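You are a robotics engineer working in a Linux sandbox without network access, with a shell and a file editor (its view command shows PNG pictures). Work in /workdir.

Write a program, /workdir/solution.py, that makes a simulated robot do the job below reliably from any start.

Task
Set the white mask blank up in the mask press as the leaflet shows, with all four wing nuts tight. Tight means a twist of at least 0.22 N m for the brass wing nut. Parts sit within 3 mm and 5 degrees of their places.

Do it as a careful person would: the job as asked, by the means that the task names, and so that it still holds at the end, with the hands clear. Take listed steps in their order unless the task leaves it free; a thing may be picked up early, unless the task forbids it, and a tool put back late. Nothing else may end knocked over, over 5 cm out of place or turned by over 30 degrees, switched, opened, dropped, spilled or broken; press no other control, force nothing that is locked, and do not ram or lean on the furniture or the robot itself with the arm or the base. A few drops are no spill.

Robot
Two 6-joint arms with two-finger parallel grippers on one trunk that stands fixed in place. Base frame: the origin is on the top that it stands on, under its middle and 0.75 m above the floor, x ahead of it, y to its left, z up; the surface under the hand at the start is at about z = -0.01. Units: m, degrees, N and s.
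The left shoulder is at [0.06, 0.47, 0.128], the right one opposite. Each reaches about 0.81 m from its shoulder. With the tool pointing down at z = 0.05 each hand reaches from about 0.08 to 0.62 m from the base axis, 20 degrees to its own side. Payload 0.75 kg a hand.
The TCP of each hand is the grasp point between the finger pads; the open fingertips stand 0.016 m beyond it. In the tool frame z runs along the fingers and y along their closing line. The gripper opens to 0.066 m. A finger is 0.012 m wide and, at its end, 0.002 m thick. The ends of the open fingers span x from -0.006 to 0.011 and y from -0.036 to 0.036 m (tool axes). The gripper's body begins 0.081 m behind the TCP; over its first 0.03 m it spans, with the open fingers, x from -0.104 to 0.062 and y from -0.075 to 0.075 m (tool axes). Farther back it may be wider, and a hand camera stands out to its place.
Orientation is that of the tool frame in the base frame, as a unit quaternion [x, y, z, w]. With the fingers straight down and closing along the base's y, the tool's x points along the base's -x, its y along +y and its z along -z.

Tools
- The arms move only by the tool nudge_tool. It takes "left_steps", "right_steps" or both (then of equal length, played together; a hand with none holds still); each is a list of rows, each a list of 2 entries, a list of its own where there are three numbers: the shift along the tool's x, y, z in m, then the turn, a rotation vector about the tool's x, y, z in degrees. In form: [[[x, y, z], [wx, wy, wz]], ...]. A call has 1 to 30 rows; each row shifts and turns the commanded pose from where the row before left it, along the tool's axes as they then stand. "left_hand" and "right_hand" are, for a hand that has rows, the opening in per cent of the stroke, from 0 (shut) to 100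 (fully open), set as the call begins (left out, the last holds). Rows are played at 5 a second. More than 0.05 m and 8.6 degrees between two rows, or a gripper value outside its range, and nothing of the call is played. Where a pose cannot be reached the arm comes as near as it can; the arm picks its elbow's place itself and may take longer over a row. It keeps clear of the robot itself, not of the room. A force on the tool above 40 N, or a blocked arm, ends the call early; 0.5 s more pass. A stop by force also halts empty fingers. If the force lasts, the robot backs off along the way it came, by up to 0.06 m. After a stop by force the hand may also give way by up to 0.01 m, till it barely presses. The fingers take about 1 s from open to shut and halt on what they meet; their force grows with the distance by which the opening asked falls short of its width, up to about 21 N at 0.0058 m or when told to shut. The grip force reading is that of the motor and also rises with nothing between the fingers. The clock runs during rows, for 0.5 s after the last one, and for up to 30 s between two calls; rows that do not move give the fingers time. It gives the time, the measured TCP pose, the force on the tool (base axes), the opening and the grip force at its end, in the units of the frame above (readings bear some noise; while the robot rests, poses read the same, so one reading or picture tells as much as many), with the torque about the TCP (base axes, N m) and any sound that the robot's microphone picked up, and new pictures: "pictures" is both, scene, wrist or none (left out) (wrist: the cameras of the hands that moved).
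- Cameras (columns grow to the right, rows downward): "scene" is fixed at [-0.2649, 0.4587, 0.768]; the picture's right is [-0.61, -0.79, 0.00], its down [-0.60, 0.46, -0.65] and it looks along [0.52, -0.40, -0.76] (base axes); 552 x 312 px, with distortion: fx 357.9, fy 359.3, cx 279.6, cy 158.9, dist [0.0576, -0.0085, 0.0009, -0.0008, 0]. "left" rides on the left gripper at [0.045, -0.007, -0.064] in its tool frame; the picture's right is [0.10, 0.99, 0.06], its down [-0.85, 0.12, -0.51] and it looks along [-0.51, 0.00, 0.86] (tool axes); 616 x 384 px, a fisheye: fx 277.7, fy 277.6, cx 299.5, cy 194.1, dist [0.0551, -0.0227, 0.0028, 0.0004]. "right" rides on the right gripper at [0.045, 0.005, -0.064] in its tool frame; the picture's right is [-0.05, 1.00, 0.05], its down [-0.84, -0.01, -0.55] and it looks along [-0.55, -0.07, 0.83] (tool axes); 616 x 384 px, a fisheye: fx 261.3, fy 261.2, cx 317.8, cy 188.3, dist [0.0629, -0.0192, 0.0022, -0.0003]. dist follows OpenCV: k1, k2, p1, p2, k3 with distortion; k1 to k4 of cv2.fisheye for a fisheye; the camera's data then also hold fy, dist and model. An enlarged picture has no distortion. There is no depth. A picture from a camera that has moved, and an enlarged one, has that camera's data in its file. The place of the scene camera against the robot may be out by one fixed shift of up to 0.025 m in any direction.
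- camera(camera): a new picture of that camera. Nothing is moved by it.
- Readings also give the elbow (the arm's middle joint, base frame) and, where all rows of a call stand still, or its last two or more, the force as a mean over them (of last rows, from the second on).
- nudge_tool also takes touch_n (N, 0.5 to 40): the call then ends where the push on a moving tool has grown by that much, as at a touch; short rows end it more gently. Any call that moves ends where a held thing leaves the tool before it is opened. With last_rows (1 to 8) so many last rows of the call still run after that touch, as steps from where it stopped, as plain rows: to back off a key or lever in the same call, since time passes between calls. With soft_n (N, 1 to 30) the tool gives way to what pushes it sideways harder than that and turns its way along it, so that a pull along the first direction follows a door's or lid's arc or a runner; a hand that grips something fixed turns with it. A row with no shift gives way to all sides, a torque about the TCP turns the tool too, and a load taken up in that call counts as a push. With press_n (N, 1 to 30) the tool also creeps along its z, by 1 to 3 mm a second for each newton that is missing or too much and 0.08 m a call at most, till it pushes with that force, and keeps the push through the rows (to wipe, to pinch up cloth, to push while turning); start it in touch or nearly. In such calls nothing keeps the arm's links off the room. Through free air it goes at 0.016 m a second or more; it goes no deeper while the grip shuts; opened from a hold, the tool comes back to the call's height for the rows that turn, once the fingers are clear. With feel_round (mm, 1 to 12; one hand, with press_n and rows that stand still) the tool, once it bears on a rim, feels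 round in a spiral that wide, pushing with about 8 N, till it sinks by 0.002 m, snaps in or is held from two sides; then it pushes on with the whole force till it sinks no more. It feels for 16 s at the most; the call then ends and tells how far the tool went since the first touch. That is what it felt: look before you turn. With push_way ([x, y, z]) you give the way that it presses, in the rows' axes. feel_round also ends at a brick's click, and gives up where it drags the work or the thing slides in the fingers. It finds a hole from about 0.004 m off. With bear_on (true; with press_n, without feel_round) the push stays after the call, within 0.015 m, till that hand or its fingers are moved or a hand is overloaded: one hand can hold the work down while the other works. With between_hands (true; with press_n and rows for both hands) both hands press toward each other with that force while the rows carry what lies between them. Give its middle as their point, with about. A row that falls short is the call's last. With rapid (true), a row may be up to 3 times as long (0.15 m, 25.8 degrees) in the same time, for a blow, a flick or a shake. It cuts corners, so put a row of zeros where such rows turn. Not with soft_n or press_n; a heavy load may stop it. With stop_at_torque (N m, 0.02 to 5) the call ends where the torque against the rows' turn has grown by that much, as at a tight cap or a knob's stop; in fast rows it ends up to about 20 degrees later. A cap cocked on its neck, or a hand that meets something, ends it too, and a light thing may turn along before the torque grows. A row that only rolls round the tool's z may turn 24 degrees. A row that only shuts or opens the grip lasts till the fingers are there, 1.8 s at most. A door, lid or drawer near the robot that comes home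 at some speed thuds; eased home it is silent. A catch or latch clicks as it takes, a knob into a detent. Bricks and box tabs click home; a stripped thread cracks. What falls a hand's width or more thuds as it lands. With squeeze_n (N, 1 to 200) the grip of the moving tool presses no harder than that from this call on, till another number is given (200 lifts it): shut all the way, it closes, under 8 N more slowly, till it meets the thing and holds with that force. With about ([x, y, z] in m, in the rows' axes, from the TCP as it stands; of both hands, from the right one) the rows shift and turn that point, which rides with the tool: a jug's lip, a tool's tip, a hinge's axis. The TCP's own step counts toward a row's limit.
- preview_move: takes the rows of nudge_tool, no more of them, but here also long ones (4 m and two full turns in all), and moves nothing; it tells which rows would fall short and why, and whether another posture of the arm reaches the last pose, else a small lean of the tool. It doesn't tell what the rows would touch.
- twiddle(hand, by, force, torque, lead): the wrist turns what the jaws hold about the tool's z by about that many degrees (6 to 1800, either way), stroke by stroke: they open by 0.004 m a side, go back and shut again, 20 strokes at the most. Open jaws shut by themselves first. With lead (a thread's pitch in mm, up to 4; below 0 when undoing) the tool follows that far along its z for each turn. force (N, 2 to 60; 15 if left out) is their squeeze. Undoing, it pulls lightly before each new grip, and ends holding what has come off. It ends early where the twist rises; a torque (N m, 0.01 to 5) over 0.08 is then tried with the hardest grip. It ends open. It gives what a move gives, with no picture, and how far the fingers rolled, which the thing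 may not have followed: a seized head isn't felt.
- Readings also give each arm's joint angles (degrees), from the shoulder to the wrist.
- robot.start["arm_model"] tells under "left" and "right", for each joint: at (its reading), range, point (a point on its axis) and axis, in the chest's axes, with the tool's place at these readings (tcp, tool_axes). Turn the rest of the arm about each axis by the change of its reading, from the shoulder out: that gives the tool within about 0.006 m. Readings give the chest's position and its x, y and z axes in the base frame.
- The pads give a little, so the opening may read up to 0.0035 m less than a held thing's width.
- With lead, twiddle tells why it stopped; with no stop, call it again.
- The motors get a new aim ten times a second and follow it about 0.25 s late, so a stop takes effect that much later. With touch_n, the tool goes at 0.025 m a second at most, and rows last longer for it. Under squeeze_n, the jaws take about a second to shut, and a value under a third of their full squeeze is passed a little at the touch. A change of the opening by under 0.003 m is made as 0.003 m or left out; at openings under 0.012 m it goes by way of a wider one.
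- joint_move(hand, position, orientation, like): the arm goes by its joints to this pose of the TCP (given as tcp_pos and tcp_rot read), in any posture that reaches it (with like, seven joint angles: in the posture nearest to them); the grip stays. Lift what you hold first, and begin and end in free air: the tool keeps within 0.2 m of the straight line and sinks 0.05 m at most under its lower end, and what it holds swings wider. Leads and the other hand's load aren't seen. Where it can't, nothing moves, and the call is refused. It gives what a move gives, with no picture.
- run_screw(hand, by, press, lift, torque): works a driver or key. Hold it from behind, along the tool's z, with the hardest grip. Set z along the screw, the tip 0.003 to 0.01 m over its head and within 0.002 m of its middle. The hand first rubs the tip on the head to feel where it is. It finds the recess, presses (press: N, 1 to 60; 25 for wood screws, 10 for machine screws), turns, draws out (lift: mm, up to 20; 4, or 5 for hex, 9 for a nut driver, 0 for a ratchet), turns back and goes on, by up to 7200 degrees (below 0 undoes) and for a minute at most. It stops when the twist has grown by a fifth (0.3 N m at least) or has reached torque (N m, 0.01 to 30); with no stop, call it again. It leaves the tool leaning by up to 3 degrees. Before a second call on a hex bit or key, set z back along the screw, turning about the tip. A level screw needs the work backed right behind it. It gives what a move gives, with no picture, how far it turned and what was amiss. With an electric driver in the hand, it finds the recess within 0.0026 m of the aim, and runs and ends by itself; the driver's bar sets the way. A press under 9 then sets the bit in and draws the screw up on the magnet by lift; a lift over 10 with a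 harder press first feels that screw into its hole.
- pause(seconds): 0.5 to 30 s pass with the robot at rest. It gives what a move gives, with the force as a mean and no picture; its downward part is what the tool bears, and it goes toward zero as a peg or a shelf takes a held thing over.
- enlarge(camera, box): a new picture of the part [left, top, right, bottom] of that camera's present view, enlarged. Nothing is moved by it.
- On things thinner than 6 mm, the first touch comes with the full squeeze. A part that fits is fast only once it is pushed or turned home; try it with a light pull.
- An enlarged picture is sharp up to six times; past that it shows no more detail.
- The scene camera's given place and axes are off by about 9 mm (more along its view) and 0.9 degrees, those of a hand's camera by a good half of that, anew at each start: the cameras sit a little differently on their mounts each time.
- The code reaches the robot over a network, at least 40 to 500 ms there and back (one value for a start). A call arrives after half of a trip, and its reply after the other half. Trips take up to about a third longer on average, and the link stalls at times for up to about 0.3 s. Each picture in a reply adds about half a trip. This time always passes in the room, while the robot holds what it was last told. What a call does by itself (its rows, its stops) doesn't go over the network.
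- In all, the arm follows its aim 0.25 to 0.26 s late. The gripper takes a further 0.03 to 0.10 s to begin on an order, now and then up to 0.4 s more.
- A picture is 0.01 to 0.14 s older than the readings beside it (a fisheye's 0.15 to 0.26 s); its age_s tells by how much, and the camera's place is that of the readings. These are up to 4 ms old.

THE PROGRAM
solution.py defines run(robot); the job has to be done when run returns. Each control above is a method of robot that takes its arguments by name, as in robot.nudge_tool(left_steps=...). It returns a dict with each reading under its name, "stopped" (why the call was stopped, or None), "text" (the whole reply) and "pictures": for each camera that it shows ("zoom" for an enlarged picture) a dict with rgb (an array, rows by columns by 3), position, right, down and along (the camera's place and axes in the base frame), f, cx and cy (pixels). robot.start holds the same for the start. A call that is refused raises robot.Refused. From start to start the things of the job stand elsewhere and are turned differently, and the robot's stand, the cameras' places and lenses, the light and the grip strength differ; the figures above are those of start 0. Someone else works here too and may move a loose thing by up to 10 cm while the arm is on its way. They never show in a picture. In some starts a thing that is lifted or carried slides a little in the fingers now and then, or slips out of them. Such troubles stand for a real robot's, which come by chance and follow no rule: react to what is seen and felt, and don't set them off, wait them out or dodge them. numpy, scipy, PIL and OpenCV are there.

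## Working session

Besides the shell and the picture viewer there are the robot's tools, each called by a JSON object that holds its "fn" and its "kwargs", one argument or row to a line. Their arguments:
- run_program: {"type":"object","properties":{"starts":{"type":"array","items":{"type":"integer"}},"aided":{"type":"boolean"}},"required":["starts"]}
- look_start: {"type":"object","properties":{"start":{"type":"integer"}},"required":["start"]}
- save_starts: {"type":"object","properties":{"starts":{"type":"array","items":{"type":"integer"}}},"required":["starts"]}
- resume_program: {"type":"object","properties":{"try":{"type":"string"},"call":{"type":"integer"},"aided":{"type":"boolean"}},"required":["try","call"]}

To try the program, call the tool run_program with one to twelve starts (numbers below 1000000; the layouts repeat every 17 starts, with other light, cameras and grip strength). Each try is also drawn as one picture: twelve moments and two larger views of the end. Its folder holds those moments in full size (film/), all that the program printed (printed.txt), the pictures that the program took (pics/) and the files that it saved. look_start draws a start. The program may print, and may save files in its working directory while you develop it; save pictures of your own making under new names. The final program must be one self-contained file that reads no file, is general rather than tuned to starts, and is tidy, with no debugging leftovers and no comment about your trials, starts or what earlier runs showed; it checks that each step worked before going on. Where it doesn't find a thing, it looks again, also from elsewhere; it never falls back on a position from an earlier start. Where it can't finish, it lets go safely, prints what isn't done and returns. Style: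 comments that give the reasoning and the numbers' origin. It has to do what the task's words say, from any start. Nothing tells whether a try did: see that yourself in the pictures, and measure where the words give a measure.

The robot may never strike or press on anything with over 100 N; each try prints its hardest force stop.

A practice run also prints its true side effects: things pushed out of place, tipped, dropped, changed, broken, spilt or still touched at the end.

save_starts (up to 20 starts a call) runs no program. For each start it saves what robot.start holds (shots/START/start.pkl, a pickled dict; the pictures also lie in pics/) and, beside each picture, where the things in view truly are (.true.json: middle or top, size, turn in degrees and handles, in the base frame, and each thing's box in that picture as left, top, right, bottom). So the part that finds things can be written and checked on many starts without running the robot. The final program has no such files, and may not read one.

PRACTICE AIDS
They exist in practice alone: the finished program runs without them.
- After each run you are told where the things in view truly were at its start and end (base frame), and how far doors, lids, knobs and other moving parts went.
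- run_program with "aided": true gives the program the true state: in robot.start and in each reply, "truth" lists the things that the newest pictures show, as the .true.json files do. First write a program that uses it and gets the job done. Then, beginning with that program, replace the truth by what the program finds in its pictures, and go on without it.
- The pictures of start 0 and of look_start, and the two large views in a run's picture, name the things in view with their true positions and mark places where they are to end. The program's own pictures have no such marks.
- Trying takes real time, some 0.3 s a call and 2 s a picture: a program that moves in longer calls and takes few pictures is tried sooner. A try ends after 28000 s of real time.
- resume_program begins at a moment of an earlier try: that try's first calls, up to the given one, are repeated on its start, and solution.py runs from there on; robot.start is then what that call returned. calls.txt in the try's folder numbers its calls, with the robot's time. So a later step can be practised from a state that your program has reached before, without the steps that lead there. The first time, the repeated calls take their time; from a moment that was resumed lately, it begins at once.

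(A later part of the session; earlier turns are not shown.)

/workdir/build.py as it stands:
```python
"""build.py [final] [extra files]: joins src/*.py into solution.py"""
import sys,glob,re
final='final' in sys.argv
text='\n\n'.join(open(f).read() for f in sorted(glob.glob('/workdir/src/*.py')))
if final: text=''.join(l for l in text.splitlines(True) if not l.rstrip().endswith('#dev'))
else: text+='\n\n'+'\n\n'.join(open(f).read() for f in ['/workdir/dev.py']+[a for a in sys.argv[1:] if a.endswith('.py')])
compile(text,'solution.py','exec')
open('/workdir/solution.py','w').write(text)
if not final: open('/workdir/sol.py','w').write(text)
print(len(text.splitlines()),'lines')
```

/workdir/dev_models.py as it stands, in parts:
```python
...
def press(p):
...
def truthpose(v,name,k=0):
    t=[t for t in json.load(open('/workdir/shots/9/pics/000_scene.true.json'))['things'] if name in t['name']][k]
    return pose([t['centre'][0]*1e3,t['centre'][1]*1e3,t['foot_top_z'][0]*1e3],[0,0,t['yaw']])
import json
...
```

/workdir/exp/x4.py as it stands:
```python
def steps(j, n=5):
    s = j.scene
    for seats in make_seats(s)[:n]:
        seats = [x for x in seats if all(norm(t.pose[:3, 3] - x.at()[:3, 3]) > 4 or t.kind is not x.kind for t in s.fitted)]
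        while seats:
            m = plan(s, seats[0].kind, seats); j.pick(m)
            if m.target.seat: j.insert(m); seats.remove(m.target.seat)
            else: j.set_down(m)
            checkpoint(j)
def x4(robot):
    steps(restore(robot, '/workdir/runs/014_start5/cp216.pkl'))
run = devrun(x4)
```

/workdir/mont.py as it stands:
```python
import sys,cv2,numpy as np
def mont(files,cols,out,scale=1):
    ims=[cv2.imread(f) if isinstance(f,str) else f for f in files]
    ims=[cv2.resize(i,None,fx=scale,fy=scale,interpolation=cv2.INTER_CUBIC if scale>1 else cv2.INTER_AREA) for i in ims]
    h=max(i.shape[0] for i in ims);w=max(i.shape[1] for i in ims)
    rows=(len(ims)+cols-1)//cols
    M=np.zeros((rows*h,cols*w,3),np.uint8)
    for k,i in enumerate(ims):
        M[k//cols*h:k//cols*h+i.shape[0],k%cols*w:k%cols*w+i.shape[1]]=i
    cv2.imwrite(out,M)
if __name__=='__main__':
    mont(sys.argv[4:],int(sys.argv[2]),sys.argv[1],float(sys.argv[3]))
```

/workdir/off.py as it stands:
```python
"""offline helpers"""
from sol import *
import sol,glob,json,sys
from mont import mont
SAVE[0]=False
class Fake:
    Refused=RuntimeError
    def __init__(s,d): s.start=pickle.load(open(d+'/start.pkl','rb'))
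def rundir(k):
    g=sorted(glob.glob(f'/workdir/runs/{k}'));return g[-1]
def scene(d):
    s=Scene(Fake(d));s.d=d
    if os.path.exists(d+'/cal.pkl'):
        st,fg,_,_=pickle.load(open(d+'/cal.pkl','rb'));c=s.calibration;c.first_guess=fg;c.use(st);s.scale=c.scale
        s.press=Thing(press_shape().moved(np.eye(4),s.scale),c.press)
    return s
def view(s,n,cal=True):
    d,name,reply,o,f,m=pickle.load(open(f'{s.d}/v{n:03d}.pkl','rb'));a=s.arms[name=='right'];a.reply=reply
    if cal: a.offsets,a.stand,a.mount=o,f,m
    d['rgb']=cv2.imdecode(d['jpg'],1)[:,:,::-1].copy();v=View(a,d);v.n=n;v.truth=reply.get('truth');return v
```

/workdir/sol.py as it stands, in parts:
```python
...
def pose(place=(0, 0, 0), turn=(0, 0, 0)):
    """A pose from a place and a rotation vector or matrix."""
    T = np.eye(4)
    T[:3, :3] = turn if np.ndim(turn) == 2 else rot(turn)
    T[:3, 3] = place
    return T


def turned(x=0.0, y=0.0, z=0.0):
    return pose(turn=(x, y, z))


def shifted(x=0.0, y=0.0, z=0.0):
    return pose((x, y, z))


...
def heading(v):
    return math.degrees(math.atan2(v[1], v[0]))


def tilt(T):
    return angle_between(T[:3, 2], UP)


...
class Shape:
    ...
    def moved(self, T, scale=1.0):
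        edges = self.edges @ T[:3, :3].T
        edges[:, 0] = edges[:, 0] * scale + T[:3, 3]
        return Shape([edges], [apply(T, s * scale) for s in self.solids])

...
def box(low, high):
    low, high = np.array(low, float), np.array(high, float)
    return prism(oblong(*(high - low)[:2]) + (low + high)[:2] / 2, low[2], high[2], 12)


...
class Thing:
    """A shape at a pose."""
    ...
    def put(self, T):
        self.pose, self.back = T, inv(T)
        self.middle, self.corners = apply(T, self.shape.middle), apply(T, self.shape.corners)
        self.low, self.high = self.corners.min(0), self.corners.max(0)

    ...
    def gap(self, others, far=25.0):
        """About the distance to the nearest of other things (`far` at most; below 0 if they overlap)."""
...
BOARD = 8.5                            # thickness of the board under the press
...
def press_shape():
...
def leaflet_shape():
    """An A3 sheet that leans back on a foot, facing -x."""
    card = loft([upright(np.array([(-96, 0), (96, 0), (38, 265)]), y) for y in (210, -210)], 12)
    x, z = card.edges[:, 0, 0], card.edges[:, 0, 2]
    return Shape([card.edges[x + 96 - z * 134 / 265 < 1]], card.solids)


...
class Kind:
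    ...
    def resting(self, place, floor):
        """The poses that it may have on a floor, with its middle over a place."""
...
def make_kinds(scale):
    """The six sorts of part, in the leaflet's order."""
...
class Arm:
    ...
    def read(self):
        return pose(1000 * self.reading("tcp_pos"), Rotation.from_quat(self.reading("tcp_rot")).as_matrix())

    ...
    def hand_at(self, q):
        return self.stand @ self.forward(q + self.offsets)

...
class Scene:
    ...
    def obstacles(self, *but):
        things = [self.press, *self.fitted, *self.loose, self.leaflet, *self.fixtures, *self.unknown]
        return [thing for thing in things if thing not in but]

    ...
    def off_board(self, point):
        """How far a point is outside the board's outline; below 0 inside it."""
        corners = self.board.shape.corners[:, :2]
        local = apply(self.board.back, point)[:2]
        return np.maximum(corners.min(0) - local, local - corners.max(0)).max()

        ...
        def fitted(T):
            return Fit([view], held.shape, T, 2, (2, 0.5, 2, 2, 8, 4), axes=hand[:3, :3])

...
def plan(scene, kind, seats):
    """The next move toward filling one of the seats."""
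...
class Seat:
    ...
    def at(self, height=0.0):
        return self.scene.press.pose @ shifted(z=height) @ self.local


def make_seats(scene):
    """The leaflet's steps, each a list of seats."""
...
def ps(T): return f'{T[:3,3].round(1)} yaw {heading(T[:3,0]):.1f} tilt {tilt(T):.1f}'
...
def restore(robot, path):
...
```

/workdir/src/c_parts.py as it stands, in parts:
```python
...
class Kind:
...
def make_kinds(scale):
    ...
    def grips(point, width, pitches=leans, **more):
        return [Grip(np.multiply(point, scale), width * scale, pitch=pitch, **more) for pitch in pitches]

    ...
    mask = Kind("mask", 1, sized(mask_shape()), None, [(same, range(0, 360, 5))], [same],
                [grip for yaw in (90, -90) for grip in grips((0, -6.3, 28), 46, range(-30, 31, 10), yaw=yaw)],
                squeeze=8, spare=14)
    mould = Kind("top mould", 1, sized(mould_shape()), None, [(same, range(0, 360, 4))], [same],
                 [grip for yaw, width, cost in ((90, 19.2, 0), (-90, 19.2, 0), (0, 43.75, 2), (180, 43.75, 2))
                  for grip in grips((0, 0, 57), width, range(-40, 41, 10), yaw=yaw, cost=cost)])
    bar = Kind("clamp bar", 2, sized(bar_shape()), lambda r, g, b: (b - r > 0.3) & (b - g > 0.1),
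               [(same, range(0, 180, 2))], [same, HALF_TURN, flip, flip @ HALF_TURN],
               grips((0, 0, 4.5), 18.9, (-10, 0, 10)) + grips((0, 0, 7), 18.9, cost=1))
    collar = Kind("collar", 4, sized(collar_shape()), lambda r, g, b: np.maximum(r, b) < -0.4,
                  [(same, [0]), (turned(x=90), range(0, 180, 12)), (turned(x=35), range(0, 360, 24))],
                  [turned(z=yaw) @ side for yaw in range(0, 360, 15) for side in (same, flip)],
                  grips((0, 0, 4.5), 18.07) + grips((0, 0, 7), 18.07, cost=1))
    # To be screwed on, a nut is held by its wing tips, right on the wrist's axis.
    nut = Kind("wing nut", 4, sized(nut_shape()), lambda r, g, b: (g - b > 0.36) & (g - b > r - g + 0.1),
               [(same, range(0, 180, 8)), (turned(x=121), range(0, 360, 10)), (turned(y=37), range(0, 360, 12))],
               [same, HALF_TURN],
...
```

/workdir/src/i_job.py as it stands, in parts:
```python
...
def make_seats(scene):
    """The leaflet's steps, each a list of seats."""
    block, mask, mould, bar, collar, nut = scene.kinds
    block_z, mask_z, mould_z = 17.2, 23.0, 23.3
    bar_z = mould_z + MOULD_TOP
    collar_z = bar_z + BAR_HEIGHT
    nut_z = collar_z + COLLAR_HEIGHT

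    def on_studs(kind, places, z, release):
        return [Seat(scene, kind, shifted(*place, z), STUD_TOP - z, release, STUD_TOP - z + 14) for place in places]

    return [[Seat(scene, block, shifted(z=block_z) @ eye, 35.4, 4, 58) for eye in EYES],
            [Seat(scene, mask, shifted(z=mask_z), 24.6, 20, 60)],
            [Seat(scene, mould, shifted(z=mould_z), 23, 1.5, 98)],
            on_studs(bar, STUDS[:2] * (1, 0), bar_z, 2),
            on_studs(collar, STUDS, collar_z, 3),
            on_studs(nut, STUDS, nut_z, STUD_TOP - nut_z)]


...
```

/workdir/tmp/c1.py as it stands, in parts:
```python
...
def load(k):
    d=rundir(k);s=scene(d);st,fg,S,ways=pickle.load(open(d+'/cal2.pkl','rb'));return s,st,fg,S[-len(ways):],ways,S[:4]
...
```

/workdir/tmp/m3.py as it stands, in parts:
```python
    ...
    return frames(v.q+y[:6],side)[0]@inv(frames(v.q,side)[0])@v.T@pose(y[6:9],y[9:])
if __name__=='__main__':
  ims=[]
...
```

```bash
cd /workdir && cat runs/016_start5/log.txt | cut -c1-200 | sed -n 18,45p; cat > tmp/s.py <<'E'
from off import *
d=rundir(sys.argv[1]);j=restore(Fake(d),sorted(glob.glob(d+'/cp*.pkl'))[-1]);s=j.scene
for name,free,held,goal,way,cmd,meas,n in pickle.load(open(d+'/stops.pkl','rb'))[-int(sys.argv[2]):]:
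    a=s.arms[name=='right'];print(name[0],n,'goal',a.hand_at(goal)[:3,3],'miss',a.hand_at(meas)[:3,3]-a.hand_at(goal)[:3,3],'way',way.round(1),'cmd-meas',cmd-meas)
E
./py tmp/s.py 016_start5 9; d=runs/016_start5; ls $d/o*; ./py mont.py tmp/a.png 3 0.7 $d/o007* $d/o008* $d/o009*
```

```text
  27s c243 v6 held r score 0.89 n 223 [301.2  17.5  63.5] yaw -94.2 tilt 0.1
  27s c243   held moved [ 0.03  0.01 -0.02] [-0.    0.01 -0.01]
  29s c246 settle 3 [-0.04 -0.15 -0.3 ]
  30s c247   lower 22.11 [ 1.02 -0.01 25.71] [ 1.3  1.7 -1.4]
  31s c248   lower 21.71 [ 0.17  0.22 21.21] [ 6.3 16.7 -0.5]
  31s c249   lower 17.21 [-0.01 -0.78 20.61] [0.3 1.5 0.3]
  32s c250   lower 16.61 [ 0.1   0.55 18.42] [ 5.5 13.6  0. ]
  35s c251   lower 9.42 [-0.13 -0.63  9.4 ] [-0.9  1.3  1.7]
  36s c252   lower 1.56 [-0.33 -0.02  3.21] [ 7.3 18.5 -1.8]
  37s c253   lower 1.56 [ 0.32 -0.33  0.8 ] [ 8.1 20.  -2.3]
  42s c258 v7 press r score 0.78 n 256 [300.5  17.8   7.9] yaw -94.2 tilt 0.1
  42s c258   press moved [ 0.06 -0.1  -0.48 -0.16  0.01  0.  ] [1.84]
  43s c258 v7 seated r score 0.90 n 318 [300.7  17.5  34.1] yaw -94.2 tilt 0.3
  43s c258 SEATED top mould [0.32 0.02 1.77 0.36 0.02 0.  ]
  43s c258 CHECKPOINT 258
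  43s c258 PLAN clamp bar right 2.24 from [ 244. -278.   11.] to [295.  -61.2  86.2] yaw -94.2 tilt 0.1 seat w 19.65 lean 0.00 0.68 0.56
  46s c262 v8 rec_bar[0.99] r score 0.99 n 222 [ 243.4 -278.3    5.6] yaw 175.1 tilt 0.4
  46s c262   examine [-0.5  -0.19  0.78] 0.99 [ 243.4 -278.3    5.6] yaw 175.1 tilt 0.4
  48s c263 settle 1 [ 0.03 -0.2   0.02]
  50s c265 v9 near r score 0.99 n 206 [ 243.4 -278.3    5.6] yaw 175.1 tilt 0.8
  50s c265   examine [ 0.01  0.05 -0.02] 0.99 [ 243.4 -278.3    5.6] yaw 175.1 tilt 0.6
  53s c268 Traceback (most recent call last):
  File "solution.py", line 1678, in run
    try: fn(Spy(robot))
         ~~^^^^^^^^^^^^
  File "solution.py", line 1724, in x4
    steps(restore(robot, '/workdir/runs/014_start5/cp216.pkl'))
    ~~~~~^^^^^^^^^^^^^^^^^^^^^^^^^^^^^^^^^^^^^^^^^^^^^^^^^^^^^^
r 4 goal [302.04  17.71 114.63] miss [-0.37  0.34 -0.02] way [-0.2  1.   1.   1.  -1.  -0.9] cmd-meas [-0.   -0.77 -0.3  -0.14 -0.22 -0.23]
r 3 goal [302.05  17.72 106.78] miss [0.1  0.33 1.65] way [-0. -1.  1. -1. -1.  1.] cmd-meas [ 0.05 -2.43 -0.21 -0.38 -0.28  0.35]
r 1 goal [302.05  17.72 106.78] miss [-0.1  -0.28 -0.76] way [ 0.3 -1.   1.  -1.  -1.  -0.7] cmd-meas [ 0.16 -2.34 -0.83 -0.48  0.21 -0.11]
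r 10 goal [302.85  16.65 179.95] miss [0.43 0.85 1.72] way [-0.   1.  -1.  -0.7  1.  -1. ] cmd-meas [ 0.07 -0.42 -1.13 -0.31  0.22 -0.26]
r 2 goal [286.15  -8.47 236.83] miss [1.   0.6  5.43] way [-1. -1.  1.  1. -1. -1.] cmd-meas [-0.32 -2.18  0.31  0.59 -0.26 -0.55]
r 9 goal [ 247.57 -278.63  141.45] miss [0.07 1.58 3.68] way [-1. -1.  1.  1. -1. -1.] cmd-meas [-0.31 -0.86 -0.08  0.04 -0.04 -0.44]
r 14 goal [ 247.23 -278.74   40.07] miss [ 0.02 -0.2   0.02] way [-0.3  1.   1.  -0.1 -1.   0.2] cmd-meas [-0.07  0.02 -0.21 -0.04  0.01  0.14]
r 2 goal [ 247.18 -278.67   27.92] miss [ 0.24 -0.12  5.59] way [ 1.  1.  1. -1. -1.  1.] cmd-meas [ 0.25  0.78  0.33 -0.18 -1.37  0.48]
r 1 goal [ 247.18 -278.67   25.92] miss [0.33 0.17 7.59] way [ 0.   1.   1.   1.  -1.   0.9] cmd-meas [ 0.02  1.4   0.68  0.15 -2.06  0.46]
runs/016_start5/o002_rec_uld[0.91].jpg
runs/016_start5/o003_near.jpg
runs/016_start5/o004_held.jpg
runs/016_start5/o005_held.jpg
runs/016_start5/o005_press.jpg
runs/016_start5/o006_held.jpg
runs/016_start5/o006_press.jpg
runs/016_start5/o007_press.jpg
runs/016_start5/o007_seated.jpg
runs/016_start5/o008_rec_bar[0.99].jpg
runs/016_start5/o009_near.jpg
```

View /workdir/tmp/a.png

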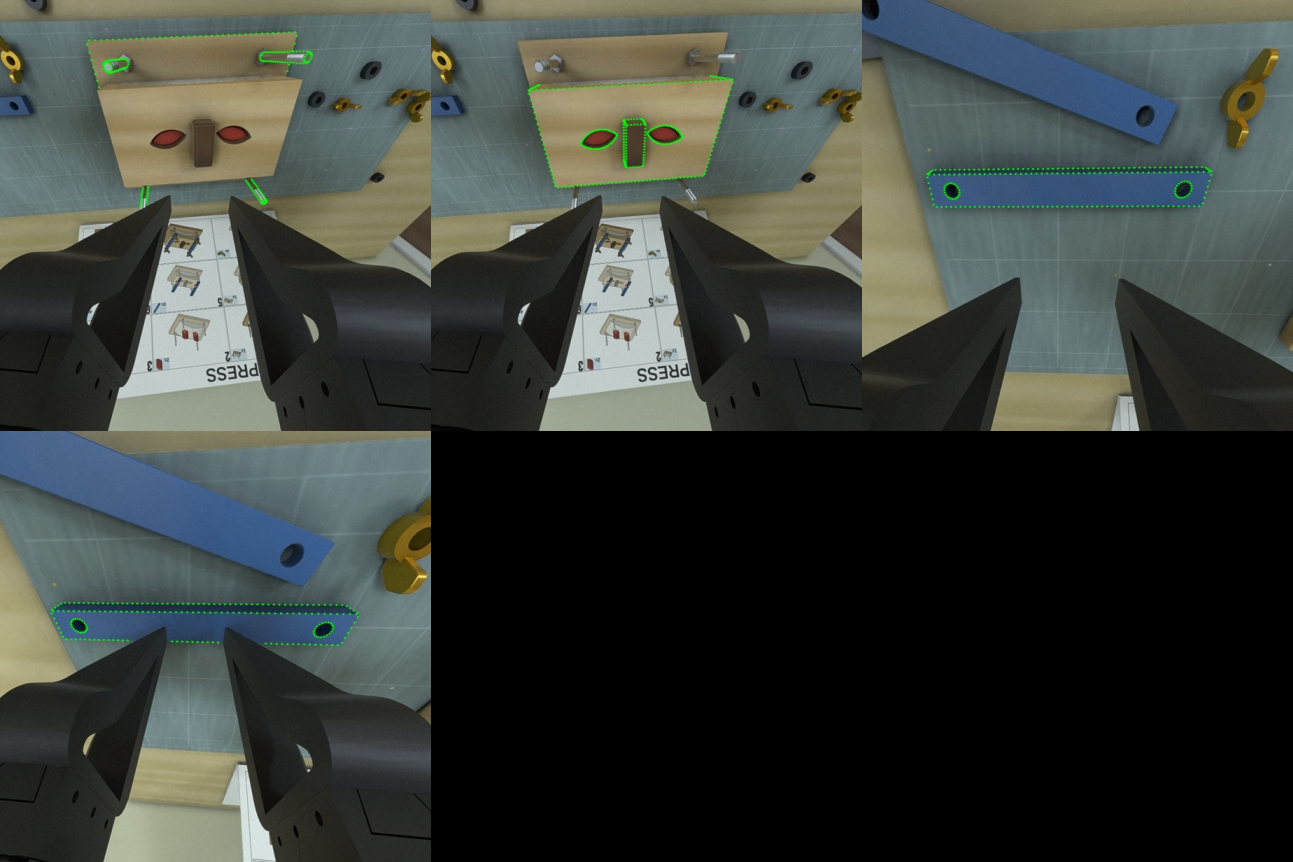

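```bash
cd /workdir && python3 - <<'E'
p='src/c_parts.py';s=open(p).read()
s=s.replace("grips((0, 0, 4.5), 18.9, (-10, 0, 10)) + grips((0, 0, 7), 18.9, cost=1))","grips((0, 0, 4.5), 18.9, (-10, 0, 10), yaw=90) + grips((0, 0, 7), 18.9, yaw=90, cost=1))")
open(p,'w').write(s)
p='src/i_job.py';s=open(p).read()
s=s.replace("17.2, 23.0, 23.3","17.2, 23.0, 24.3").replace("23, 1.5, 98","23, 0.5, 98")
open(p,'w').write(s)
E
sed -i 's#014_start5/cp216#016_start5/cp258#' exp/x4.py; python3 build.py exp/x4.py; head -3 runs/016_start5/calls.txt; tail -12 runs/016_start5/calls.txt
```

```text
1725 lines
1 0.9 s joint_move
2 2.0 s nudge_tool
3 3.6 s nudge_tool
257 361.9 s nudge_tool
258 362.1 s enlarge
259 363.6 s nudge_tool
260 366.2 s nudge_tool
261 367.2 s nudge_tool
262 367.5 s enlarge
263 371.3 s nudge_tool
264 372.2 s nudge_tool
265 372.5 s enlarge
266 373.9 s nudge_tool
267 374.9 s nudge_tool
268 375.7 s nudge_tool
```

{"fn": "resume_program", "kwargs": {
  "try": "016_start5",
  "call": 258,
  "aided": true
}}

```text
start 5: the program ran to its end; ended at 486 s after 90 calls; force stops 0; side effects: none; picture: runs/017_start5/film.png
truly, at the start (base frame, m): mask press middle [0.297, 0.021, 0.063], turned -94.0 degrees; red eye block middle [0.335, 0.307, 0.032], turned -104.0 degrees; red eye block middle [0.241, 0.419, 0.023], turned 122.0 degrees; white mask blank middle [0.463, 0.298, 0.024], turned 172.0 degrees; wooden top mould middle [0.347, -0.269, 0.042], turned -85.0 degrees; blue clamp bar middle [0.241, -0.276, 0.012], turned 175.0 degrees; blue clamp bar middle [0.179, -0.297, 0.012], turned 157.0 degrees; black collar middle [0.161, -0.132, 0.002], turned -158.0 degrees; black collar middle [0.287, 0.2, 0.011], turned -65.0 degrees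; black collar middle [0.261, 0.264, 0.011], turned 65.0 degrees; black collar middle [0.447, 0.39, 0.002], turned 108.0 degrees; brass wing nut middle [0.299, 0.242, 0.016], turned 83.0 degrees; brass wing nut middle [0.298, 0.329, 0.016], turned -76.0 degrees; brass wing nut middle [0.315, 0.364, 0.016], turned -167.0 degrees; brass wing nut middle [0.206, -0.18, 0.016], turned -8.0 degrees; press project board middle [0.316, -0.001, 0.001], turned -94.0 degrees
truly, at the end (base frame, m): mask press middle [0.297, 0.021, 0.063], turned -94.0 degrees; red eye block middle [0.296, 0.059, 0.052], turned -105.0 degrees; red eye block middle [0.29, -0.018, 0.052], turned 97.0 degrees; white mask blank middle [0.301, 0.02, 0.055], turned -94.0 degrees; wooden top mould middle [0.345, -0.268, 0.042], turned -85.0 degrees; blue clamp bar middle [0.291, -0.058, 0.055], turned -94.0 degrees; blue clamp bar middle [0.077, 0.001, 0.003], turned 177.0 degrees; black collar middle [0.161, -0.132, 0.002], turned -158.0 degrees; black collar middle [0.287, 0.2, 0.011], turned -65.0 degrees; black collar middle [0.261, 0.264, 0.011], turned 65.0 degrees; black collar middle [0.447, 0.39, 0.002], turned 108.0 degrees; brass wing nut middle [0.299, 0.242, 0.016], turned 83.0 degrees; brass wing nut middle [0.298, 0.329, 0.016], turned -76.0 degrees; brass wing nut middle [0.315, 0.364, 0.016], turned -167.0 degrees; brass wing nut middle [0.206, -0.18, 0.016], turned -8.0 degrees; press project board middle [0.316, -0.001, 0.001], turned -94.0 degrees
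Traceback (most recent call last):
  File "solution.py", line 1678, in run
    try: fn(Spy(robot))
         ~~^^^^^^^^^^^^
  File "solution.py", line 1724, in x4
    steps(restore(robot, '/workdir/runs/016_start5/cp258.pkl'))
    ~~~~~^^^^^^^^^^^^^^^^^^^^^^^^^^^^^^^^^^^^^^^^^^^^^^^^^^^^^^
  File "solution.py", line 1719, in steps
    m = plan(s, seats[0].kind, seats); j.pick(m)
                                       ~~~~~~^^^
  File "solution.py", line 1527, in pick
    self.examine(arm, thing, [view])
    ~~~~~~~~~~~~^^^^^^^^^^^^^^^^^^^^
  File "solution.py", line 1510, in examine
    raise Trouble(f"the {kind.name} is no longer where it was")
<run_path>.Trouble: the clamp bar is no longer where it was
```

```bash
cd /workdir && grep -v "examine\|press moved\| near \|rec_" runs/017_start5/log.txt | cut -c1-160 | head -150
```

```text
  26s c259 PLAN clamp bar right 1.92 from [ 244. -278.   11.] to [295.  -61.2  87.2] yaw -94.2 tilt 0.1 seat w 19.65 lean 0.00 0.70 1.22
  34s c271 settle 8 [ 0.54  1.03 -0.22]
  37s c276 settle 2 [0.27 0.3  0.01]
  39s c277 gripped 19.10 19.65 32.70
  42s c280 v4 held r score 0.98 n 121 [ 242.3 -280.1   44.3] yaw -4.9 tilt 0.5
  42s c280   held moved [ 0.2  -0.03 -0.07] [-0.04  0.14  0.03]
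  46s c283 v5 press r score 1.00 n 53 [300.9  17.7   8.1] yaw -94.3 tilt 0.1
  46s c283 v5 held r score 0.97 n 122 [293.4 -65.7 129.4] yaw 85.6 tilt 1.2
  46s c283   held moved [-0.02 -0.04  0.19] [ 0.26 -0.19 -0.01]
  49s c286 settle 3 [ 0.18 -0.81 -1.93]
  50s c288 v6 press r score 1.00 n 49 [301.   17.6   8.1] yaw -94.3 tilt 0.1
  50s c288 v6 held r score 0.97 n 122 [295.  -62.2 123.4] yaw 85.6 tilt 0.2
  50s c288   held moved [-0.02 -0.04  0.  ] [0.18 0.04 0.03]
  56s c296 settle 8 [-0.59 -0.44  1.24]
  57s c297   lower 34.49 [ 0.26  0.12 31.5 ] [ 0.1 -1.2  1.3]
  57s c298   lower 27.50 [-0.18 -0.28 29.4 ] [ 6.9 13.7 -1. ]
  58s c299   lower 20.40 [ 0.41 -0.09 16.8 ] [0.9 2.4 2.3]
  60s c300   lower 7.80 [0.12 0.68 4.61] [1.6 0.6 2.7]
  60s c301   lower 2.08 [-0.22  0.55  3.54] [ 7.8 12.4 -1.4]
  61s c302   lower 2.08 [-0.48 -0.28  0.2 ] [-1.  -2.6  0.5]
  65s c307 v7 press r score 0.88 n 229 [301.   18.    8.3] yaw -94.2 tilt 0.1
  65s c307 v7 seated r score 0.63 n 129 [295.8 -60.1  90.1] yaw -94.1 tilt 1.2
  65s c307 SEATED clamp bar [-0.86  0.37  4.62  1.31  0.21  0.1 ]
  65s c307 CHECKPOINT 307
  66s c307 PLAN clamp bar right 3.32 from [ 181. -299.   11.] to [135.   25.   -1.9] yaw 0.0 tilt 0.0 RELAY w 19.65 lean 0.00 0.79 0.76
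  73s c315 settle 4 [ 0.18  0.19 -1.75]
  77s c319 settle 1 [-0.11  0.51 -1.23]
  78s c320 gripped 19.10 19.65 33.30
  82s c323 v10 held r score 0.96 n 120 [ 182.7 -295.1   51. ] yaw -23.6 tilt 1.3
  82s c323   held moved [0.11 0.02 0.28] [ 0.07 -0.09 -0.08]
  94s c332 settle 8 [-0.46 -0.87  1.04]
 100s c337 FOUND clamp bar [134.88  24.65   3.03] [134.8  24.6  -2.9] yaw -0.0 tilt 1.0
 100s c337 CHECKPOINT 337
 100s c337 PLAN clamp bar left 1.78 from [135.  25.   3.] to [307.   96.9  87.6] yaw -94.2 tilt 0.1 seat w 19.65 lean 0.00 0.61 1.17
 110s c346 settle 4 [-1.25 -0.4   0.64]
 111s c348 Traceback (most recent call last):
  File "solution.py", line 1678, in run
    try: fn(Spy(robot))
         ~~^^^^^^^^^^^^
  File "solution.py", line 1724, in x4
    steps(restore(robot, '/workdir/runs/016_start5/cp258.pkl'))
    ~~~~~^^^^^^^^^^^^^^^^^^^^^^^^^^^^^^^^^^^^^^^^^^^^^^^^^^^^^^
  File "solution.py", line 1719, in steps
    m = plan(s, seats[0].kind, seats); j.pick(m)
                                       ~~~~~~^^^
  File "solution.py", line 1527, in pick
    ~~~~~~~~~~~~^^^^^^^^^^^^^^^^^^^^
    raise Trouble(f"the {kind.name} is no longer where it was")
<run_path>.Trouble: the clamp bar is no longer where it was

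 111s c348 END cpu 2.37
```

View /workdir/runs/017_start5/film.png

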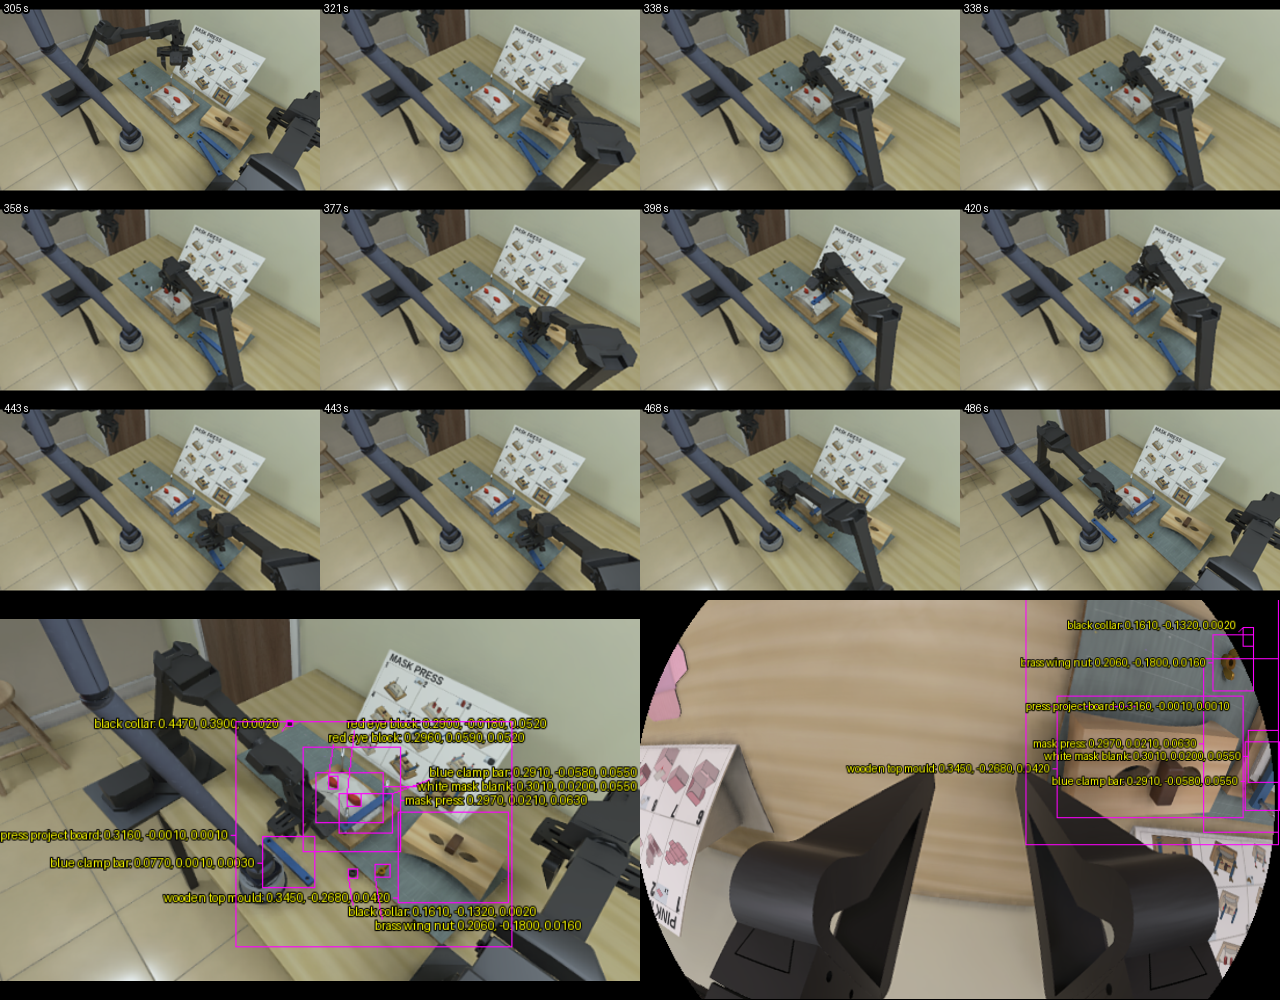

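```bash
cd /workdir && paste <(sed -n '210,262p' runs/016_start5/calls.txt) <(sed -n '210,262p' runs/017_start5/calls.txt) | awk 'NR%4==0'; cat runs/017_start5/printed.txt | head -5; ls runs/017_start5/film
```

```text
213 301.6 s nudge_tool	213 301.6 s nudge_tool
217 306.5 s pause	217 306.5 s pause
221 316.4 s nudge_tool	221 316.4 s nudge_tool
225 321.4 s nudge_tool	225 321.4 s nudge_tool
229 326.2 s nudge_tool	229 326.2 s nudge_tool
233 334.1 s nudge_tool	233 334.3 s nudge_tool
237 338.3 s nudge_tool	237 338.5 s nudge_tool
241 342.2 s nudge_tool	241 342.6 s nudge_tool
245 345.9 s nudge_tool	245 346.1 s nudge_tool
249 350.4 s nudge_tool	249 350.6 s nudge_tool
253 355.5 s nudge_tool	253 355.7 s nudge_tool
257 361.9 s nudge_tool	257 363.1 s nudge_tool
261 367.2 s nudge_tool	261 369.6 s nudge_tool
Traceback (most recent call last):
  File "solution.py", line 1678, in run
    try: fn(Spy(robot))
         ~~^^^^^^^^^^^^
  File "solution.py", line 1724, in x4
00_305s.png
01_321s.png
02_338s.png
03_338s.png
04_358s.png
05_377s.png
06_398s.png
07_420s.png
08_443s.png
09_443s.png
10_468s.png
11_486s.png
```

```bash
cd /workdir
cat > exp/plans.py <<'E'
from off import *
NAMES=('block','blank','mould','bar','collar','nut')
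def truth_scene(n,rng=None):
    d=f'/workdir/shots/{n}';s=Scene(Fake(d));T={}
    for f in glob.glob(d+'/pics/*.true.json'):
        for t in json.load(open(f))['things']: T[t['name'],tuple(t['centre'])]=t
    T=list(T.values());p=[t for t in T if t['name']=='mask press'][0];s.scale=p['size'][0]/.2241
    s.press=Thing(press_shape().moved(np.eye(4),s.scale),pose((*np.array(p['centre'][:2])*1e3,p['foot_top_z'][0]*1e3+1.8),(0,0,p['yaw'])))
    b=[t for t in T if 'board' in t['name']][0];h=np.array(b['size'])*500
    s.board=Thing(box((-h[0],-h[1],-BOARD),(h[0],h[1],0)),pose((*np.array(b['centre'][:2])*1e3,s.level),(0,0,b['yaw'])))
    s.kinds=make_kinds(s.scale);s.unknown=[]
    for t in T:
        for k,nm in zip(s.kinds,NAMES):
            if nm in t['name']:
                R=turned(z=t['yaw'])@(turned(y=t['tilt']) if nm=='nut' and t['tilt']<60 or nm in('blank','mould') else turned(x=t['tilt']))
                s.loose.append(Thing(k.shape,shifted(*np.array(t['centre'])*1e3)@R@shifted(*-k.shape.middle),k))
    for x in range(550,700,5):
        s.leaflet=Thing(leaflet_shape(),pose((x,s.press.pose[1,3]+80,s.level-BOARD)))
        if s.leaflet.gap(s.loose+[s.press])>8: break
    if rng is not None:
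        for t in s.loose:
            for _ in range(30):
                a=rng.uniform(0,7);place=t.middle+rng.uniform(20,100)*np.array([np.cos(a),np.sin(a),0])
                P=t.kind.resting(place,s.level-BOARD*(s.off_board(place)>0));P=P[rng.integers(len(P))]
                if t.kind.shape.radius>50: P=pose(P[:3,3],(0,0,heading(t.pose[:3,0])+rng.uniform(-20,20)))
                if Thing(t.shape,P).gap(s.obstacles(t))>3 and place[0]>50: t.put(P);break
    return s
def trial(n,rng=None):
    s=truth_scene(n,rng);out=[];t0=time.process_time();worst=0
    for seats in make_seats(s):
        while seats and any(t.kind is seats[0].kind for t in s.loose):
            t1=time.process_time()
            try: m=plan(s,seats[0].kind,seats)
            except Trouble as e:
                ts=[t for t in s.loose if t.kind is seats[0].kind]
                out.append(f'FAIL[{seats[0].kind.name} '+' '.join(ps(t) for t in ts)+']')
                for t,x in zip(ts,seats): s.loose.remove(t);t.put(x.at());s.fitted.append(t)
                break
            worst=max(worst,time.process_time()-t1)
            t=m.source.thing;out.append(('' if m.target.seat else '>')+m.arm.name[0]+f'{m.cost:.0f}')
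            if len(out)>60: out.append('LOOP');break
            if m.target.seat: s.loose.remove(t);t.put(m.target.seat.at());s.fitted.append(t);seats.remove(m.target.seat)
            elif tilt(m.target.pose)>30: t.put(m.target.pose)
            else: t.put(pose((*m.target.pose[:2,3],m.target.floor),(0,0,heading(m.target.pose[:3,0]))))
        out.append('|')
    print(n,f'{time.process_time()-t0:.0f}s/{worst:.0f}',' '.join(out),flush=True)
if __name__=='__main__':
    SAVE[0]=None
    seed=int(sys.argv[1])
    for n in map(int,sys.argv[2:] or range(17)): trial(n,np.random.default_rng(seed*100+n) if seed else None)
E
./py exp/plans.py 0
```

```text
Traceback (most recent call last):
  File "/workdir/exp/plans.py", line 33, in trial
    try: m=plan(s,seats[0].kind,seats)
           ~~~~^^^^^^^^^^^^^^^^^^^^^^^
  File "/workdir/sol.py", line 1451, in plan
    raise Trouble(f"no {kind.name} can be reached")
sol.Trouble: no mask can be reached

During handling of the above exception, another exception occurred:

Traceback (most recent call last):
  File "/workdir/exp/plans.py", line 50, in <module>
    for n in map(int,sys.argv[2:] or range(17)): trial(n,np.random.default_rng(seed*100+n) if seed else None)
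                                                 ~~~~~^^^^^^^^^^^^^^^^^^^^^^^^^^^^^^^^^^^^^^^^^^^^^^^^^^^^^^^
  File "/workdir/exp/plans.py", line 36, in trial
    out.append(f'FAIL[{seats[0].kind.name} '+' '.join(ps(t) for t in ts)+']')
                                             ~~~~~~~~^^^^^^^^^^^^^^^^^^^
  File "/workdir/exp/plans.py", line 36, in <genexpr>
    out.append(f'FAIL[{seats[0].kind.name} '+' '.join(ps(t) for t in ts)+']')
                                                      ~~^^^
  File "/workdir/sol.py", line 1641, in ps
    def ps(T): return f'{T[:3,3].round(1)} yaw {heading(T[:3,0]):.1f} tilt {tilt(T):.1f}'
                         ~^^^^^^
TypeError: 'Thing' object is not subscriptable
```

```bash
cd /workdir && sed -i 's/ps(t) for t in ts/ps(t.pose) for t in ts/' exp/plans.py && ./py exp/plans.py 0
```

```text
0 11s/7 l1 l2 | FAIL[mask [357.3 314.1  -4.9] yaw -105.0 tilt 3.0] | r1 | r2 r3 | l2 l2 l3 l18 | l1 l1 r10 >l8 r1 |
1 9s/2 r1 l2 | FAIL[mask [426.  286.   -1.1] yaw -83.0 tilt 0.0] | r1 | r2 r3 | l2 l2 l5 l7 | l1 >l3 l2 >r11 r2 >r14 r7 |Traceback (most recent call last):
  File "/workdir/exp/plans.py", line 50, in <module>
    for n in map(int,sys.argv[2:] or range(17)): trial(n,np.random.default_rng(seed*100+n) if seed else None)
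                                                 ~~~~~^^^^^^^^^^^^^^^^^^^^^^^^^^^^^^^^^^^^^^^^^^^^^^^^^^^^^^^
  File "/workdir/exp/plans.py", line 29, in trial
    s=truth_scene(n,rng);out=[];t0=time.process_time();worst=0
  File "/workdir/exp/plans.py", line 9, in truth_scene
    b=[t for t in T if 'board' in t['name']][0];h=np.array(b['size'])*500
      ~~~~~~~~~~~~~~~~~~~~~~~~~~~~~~~~~~~~~~^^^
IndexError: list index out of range
```

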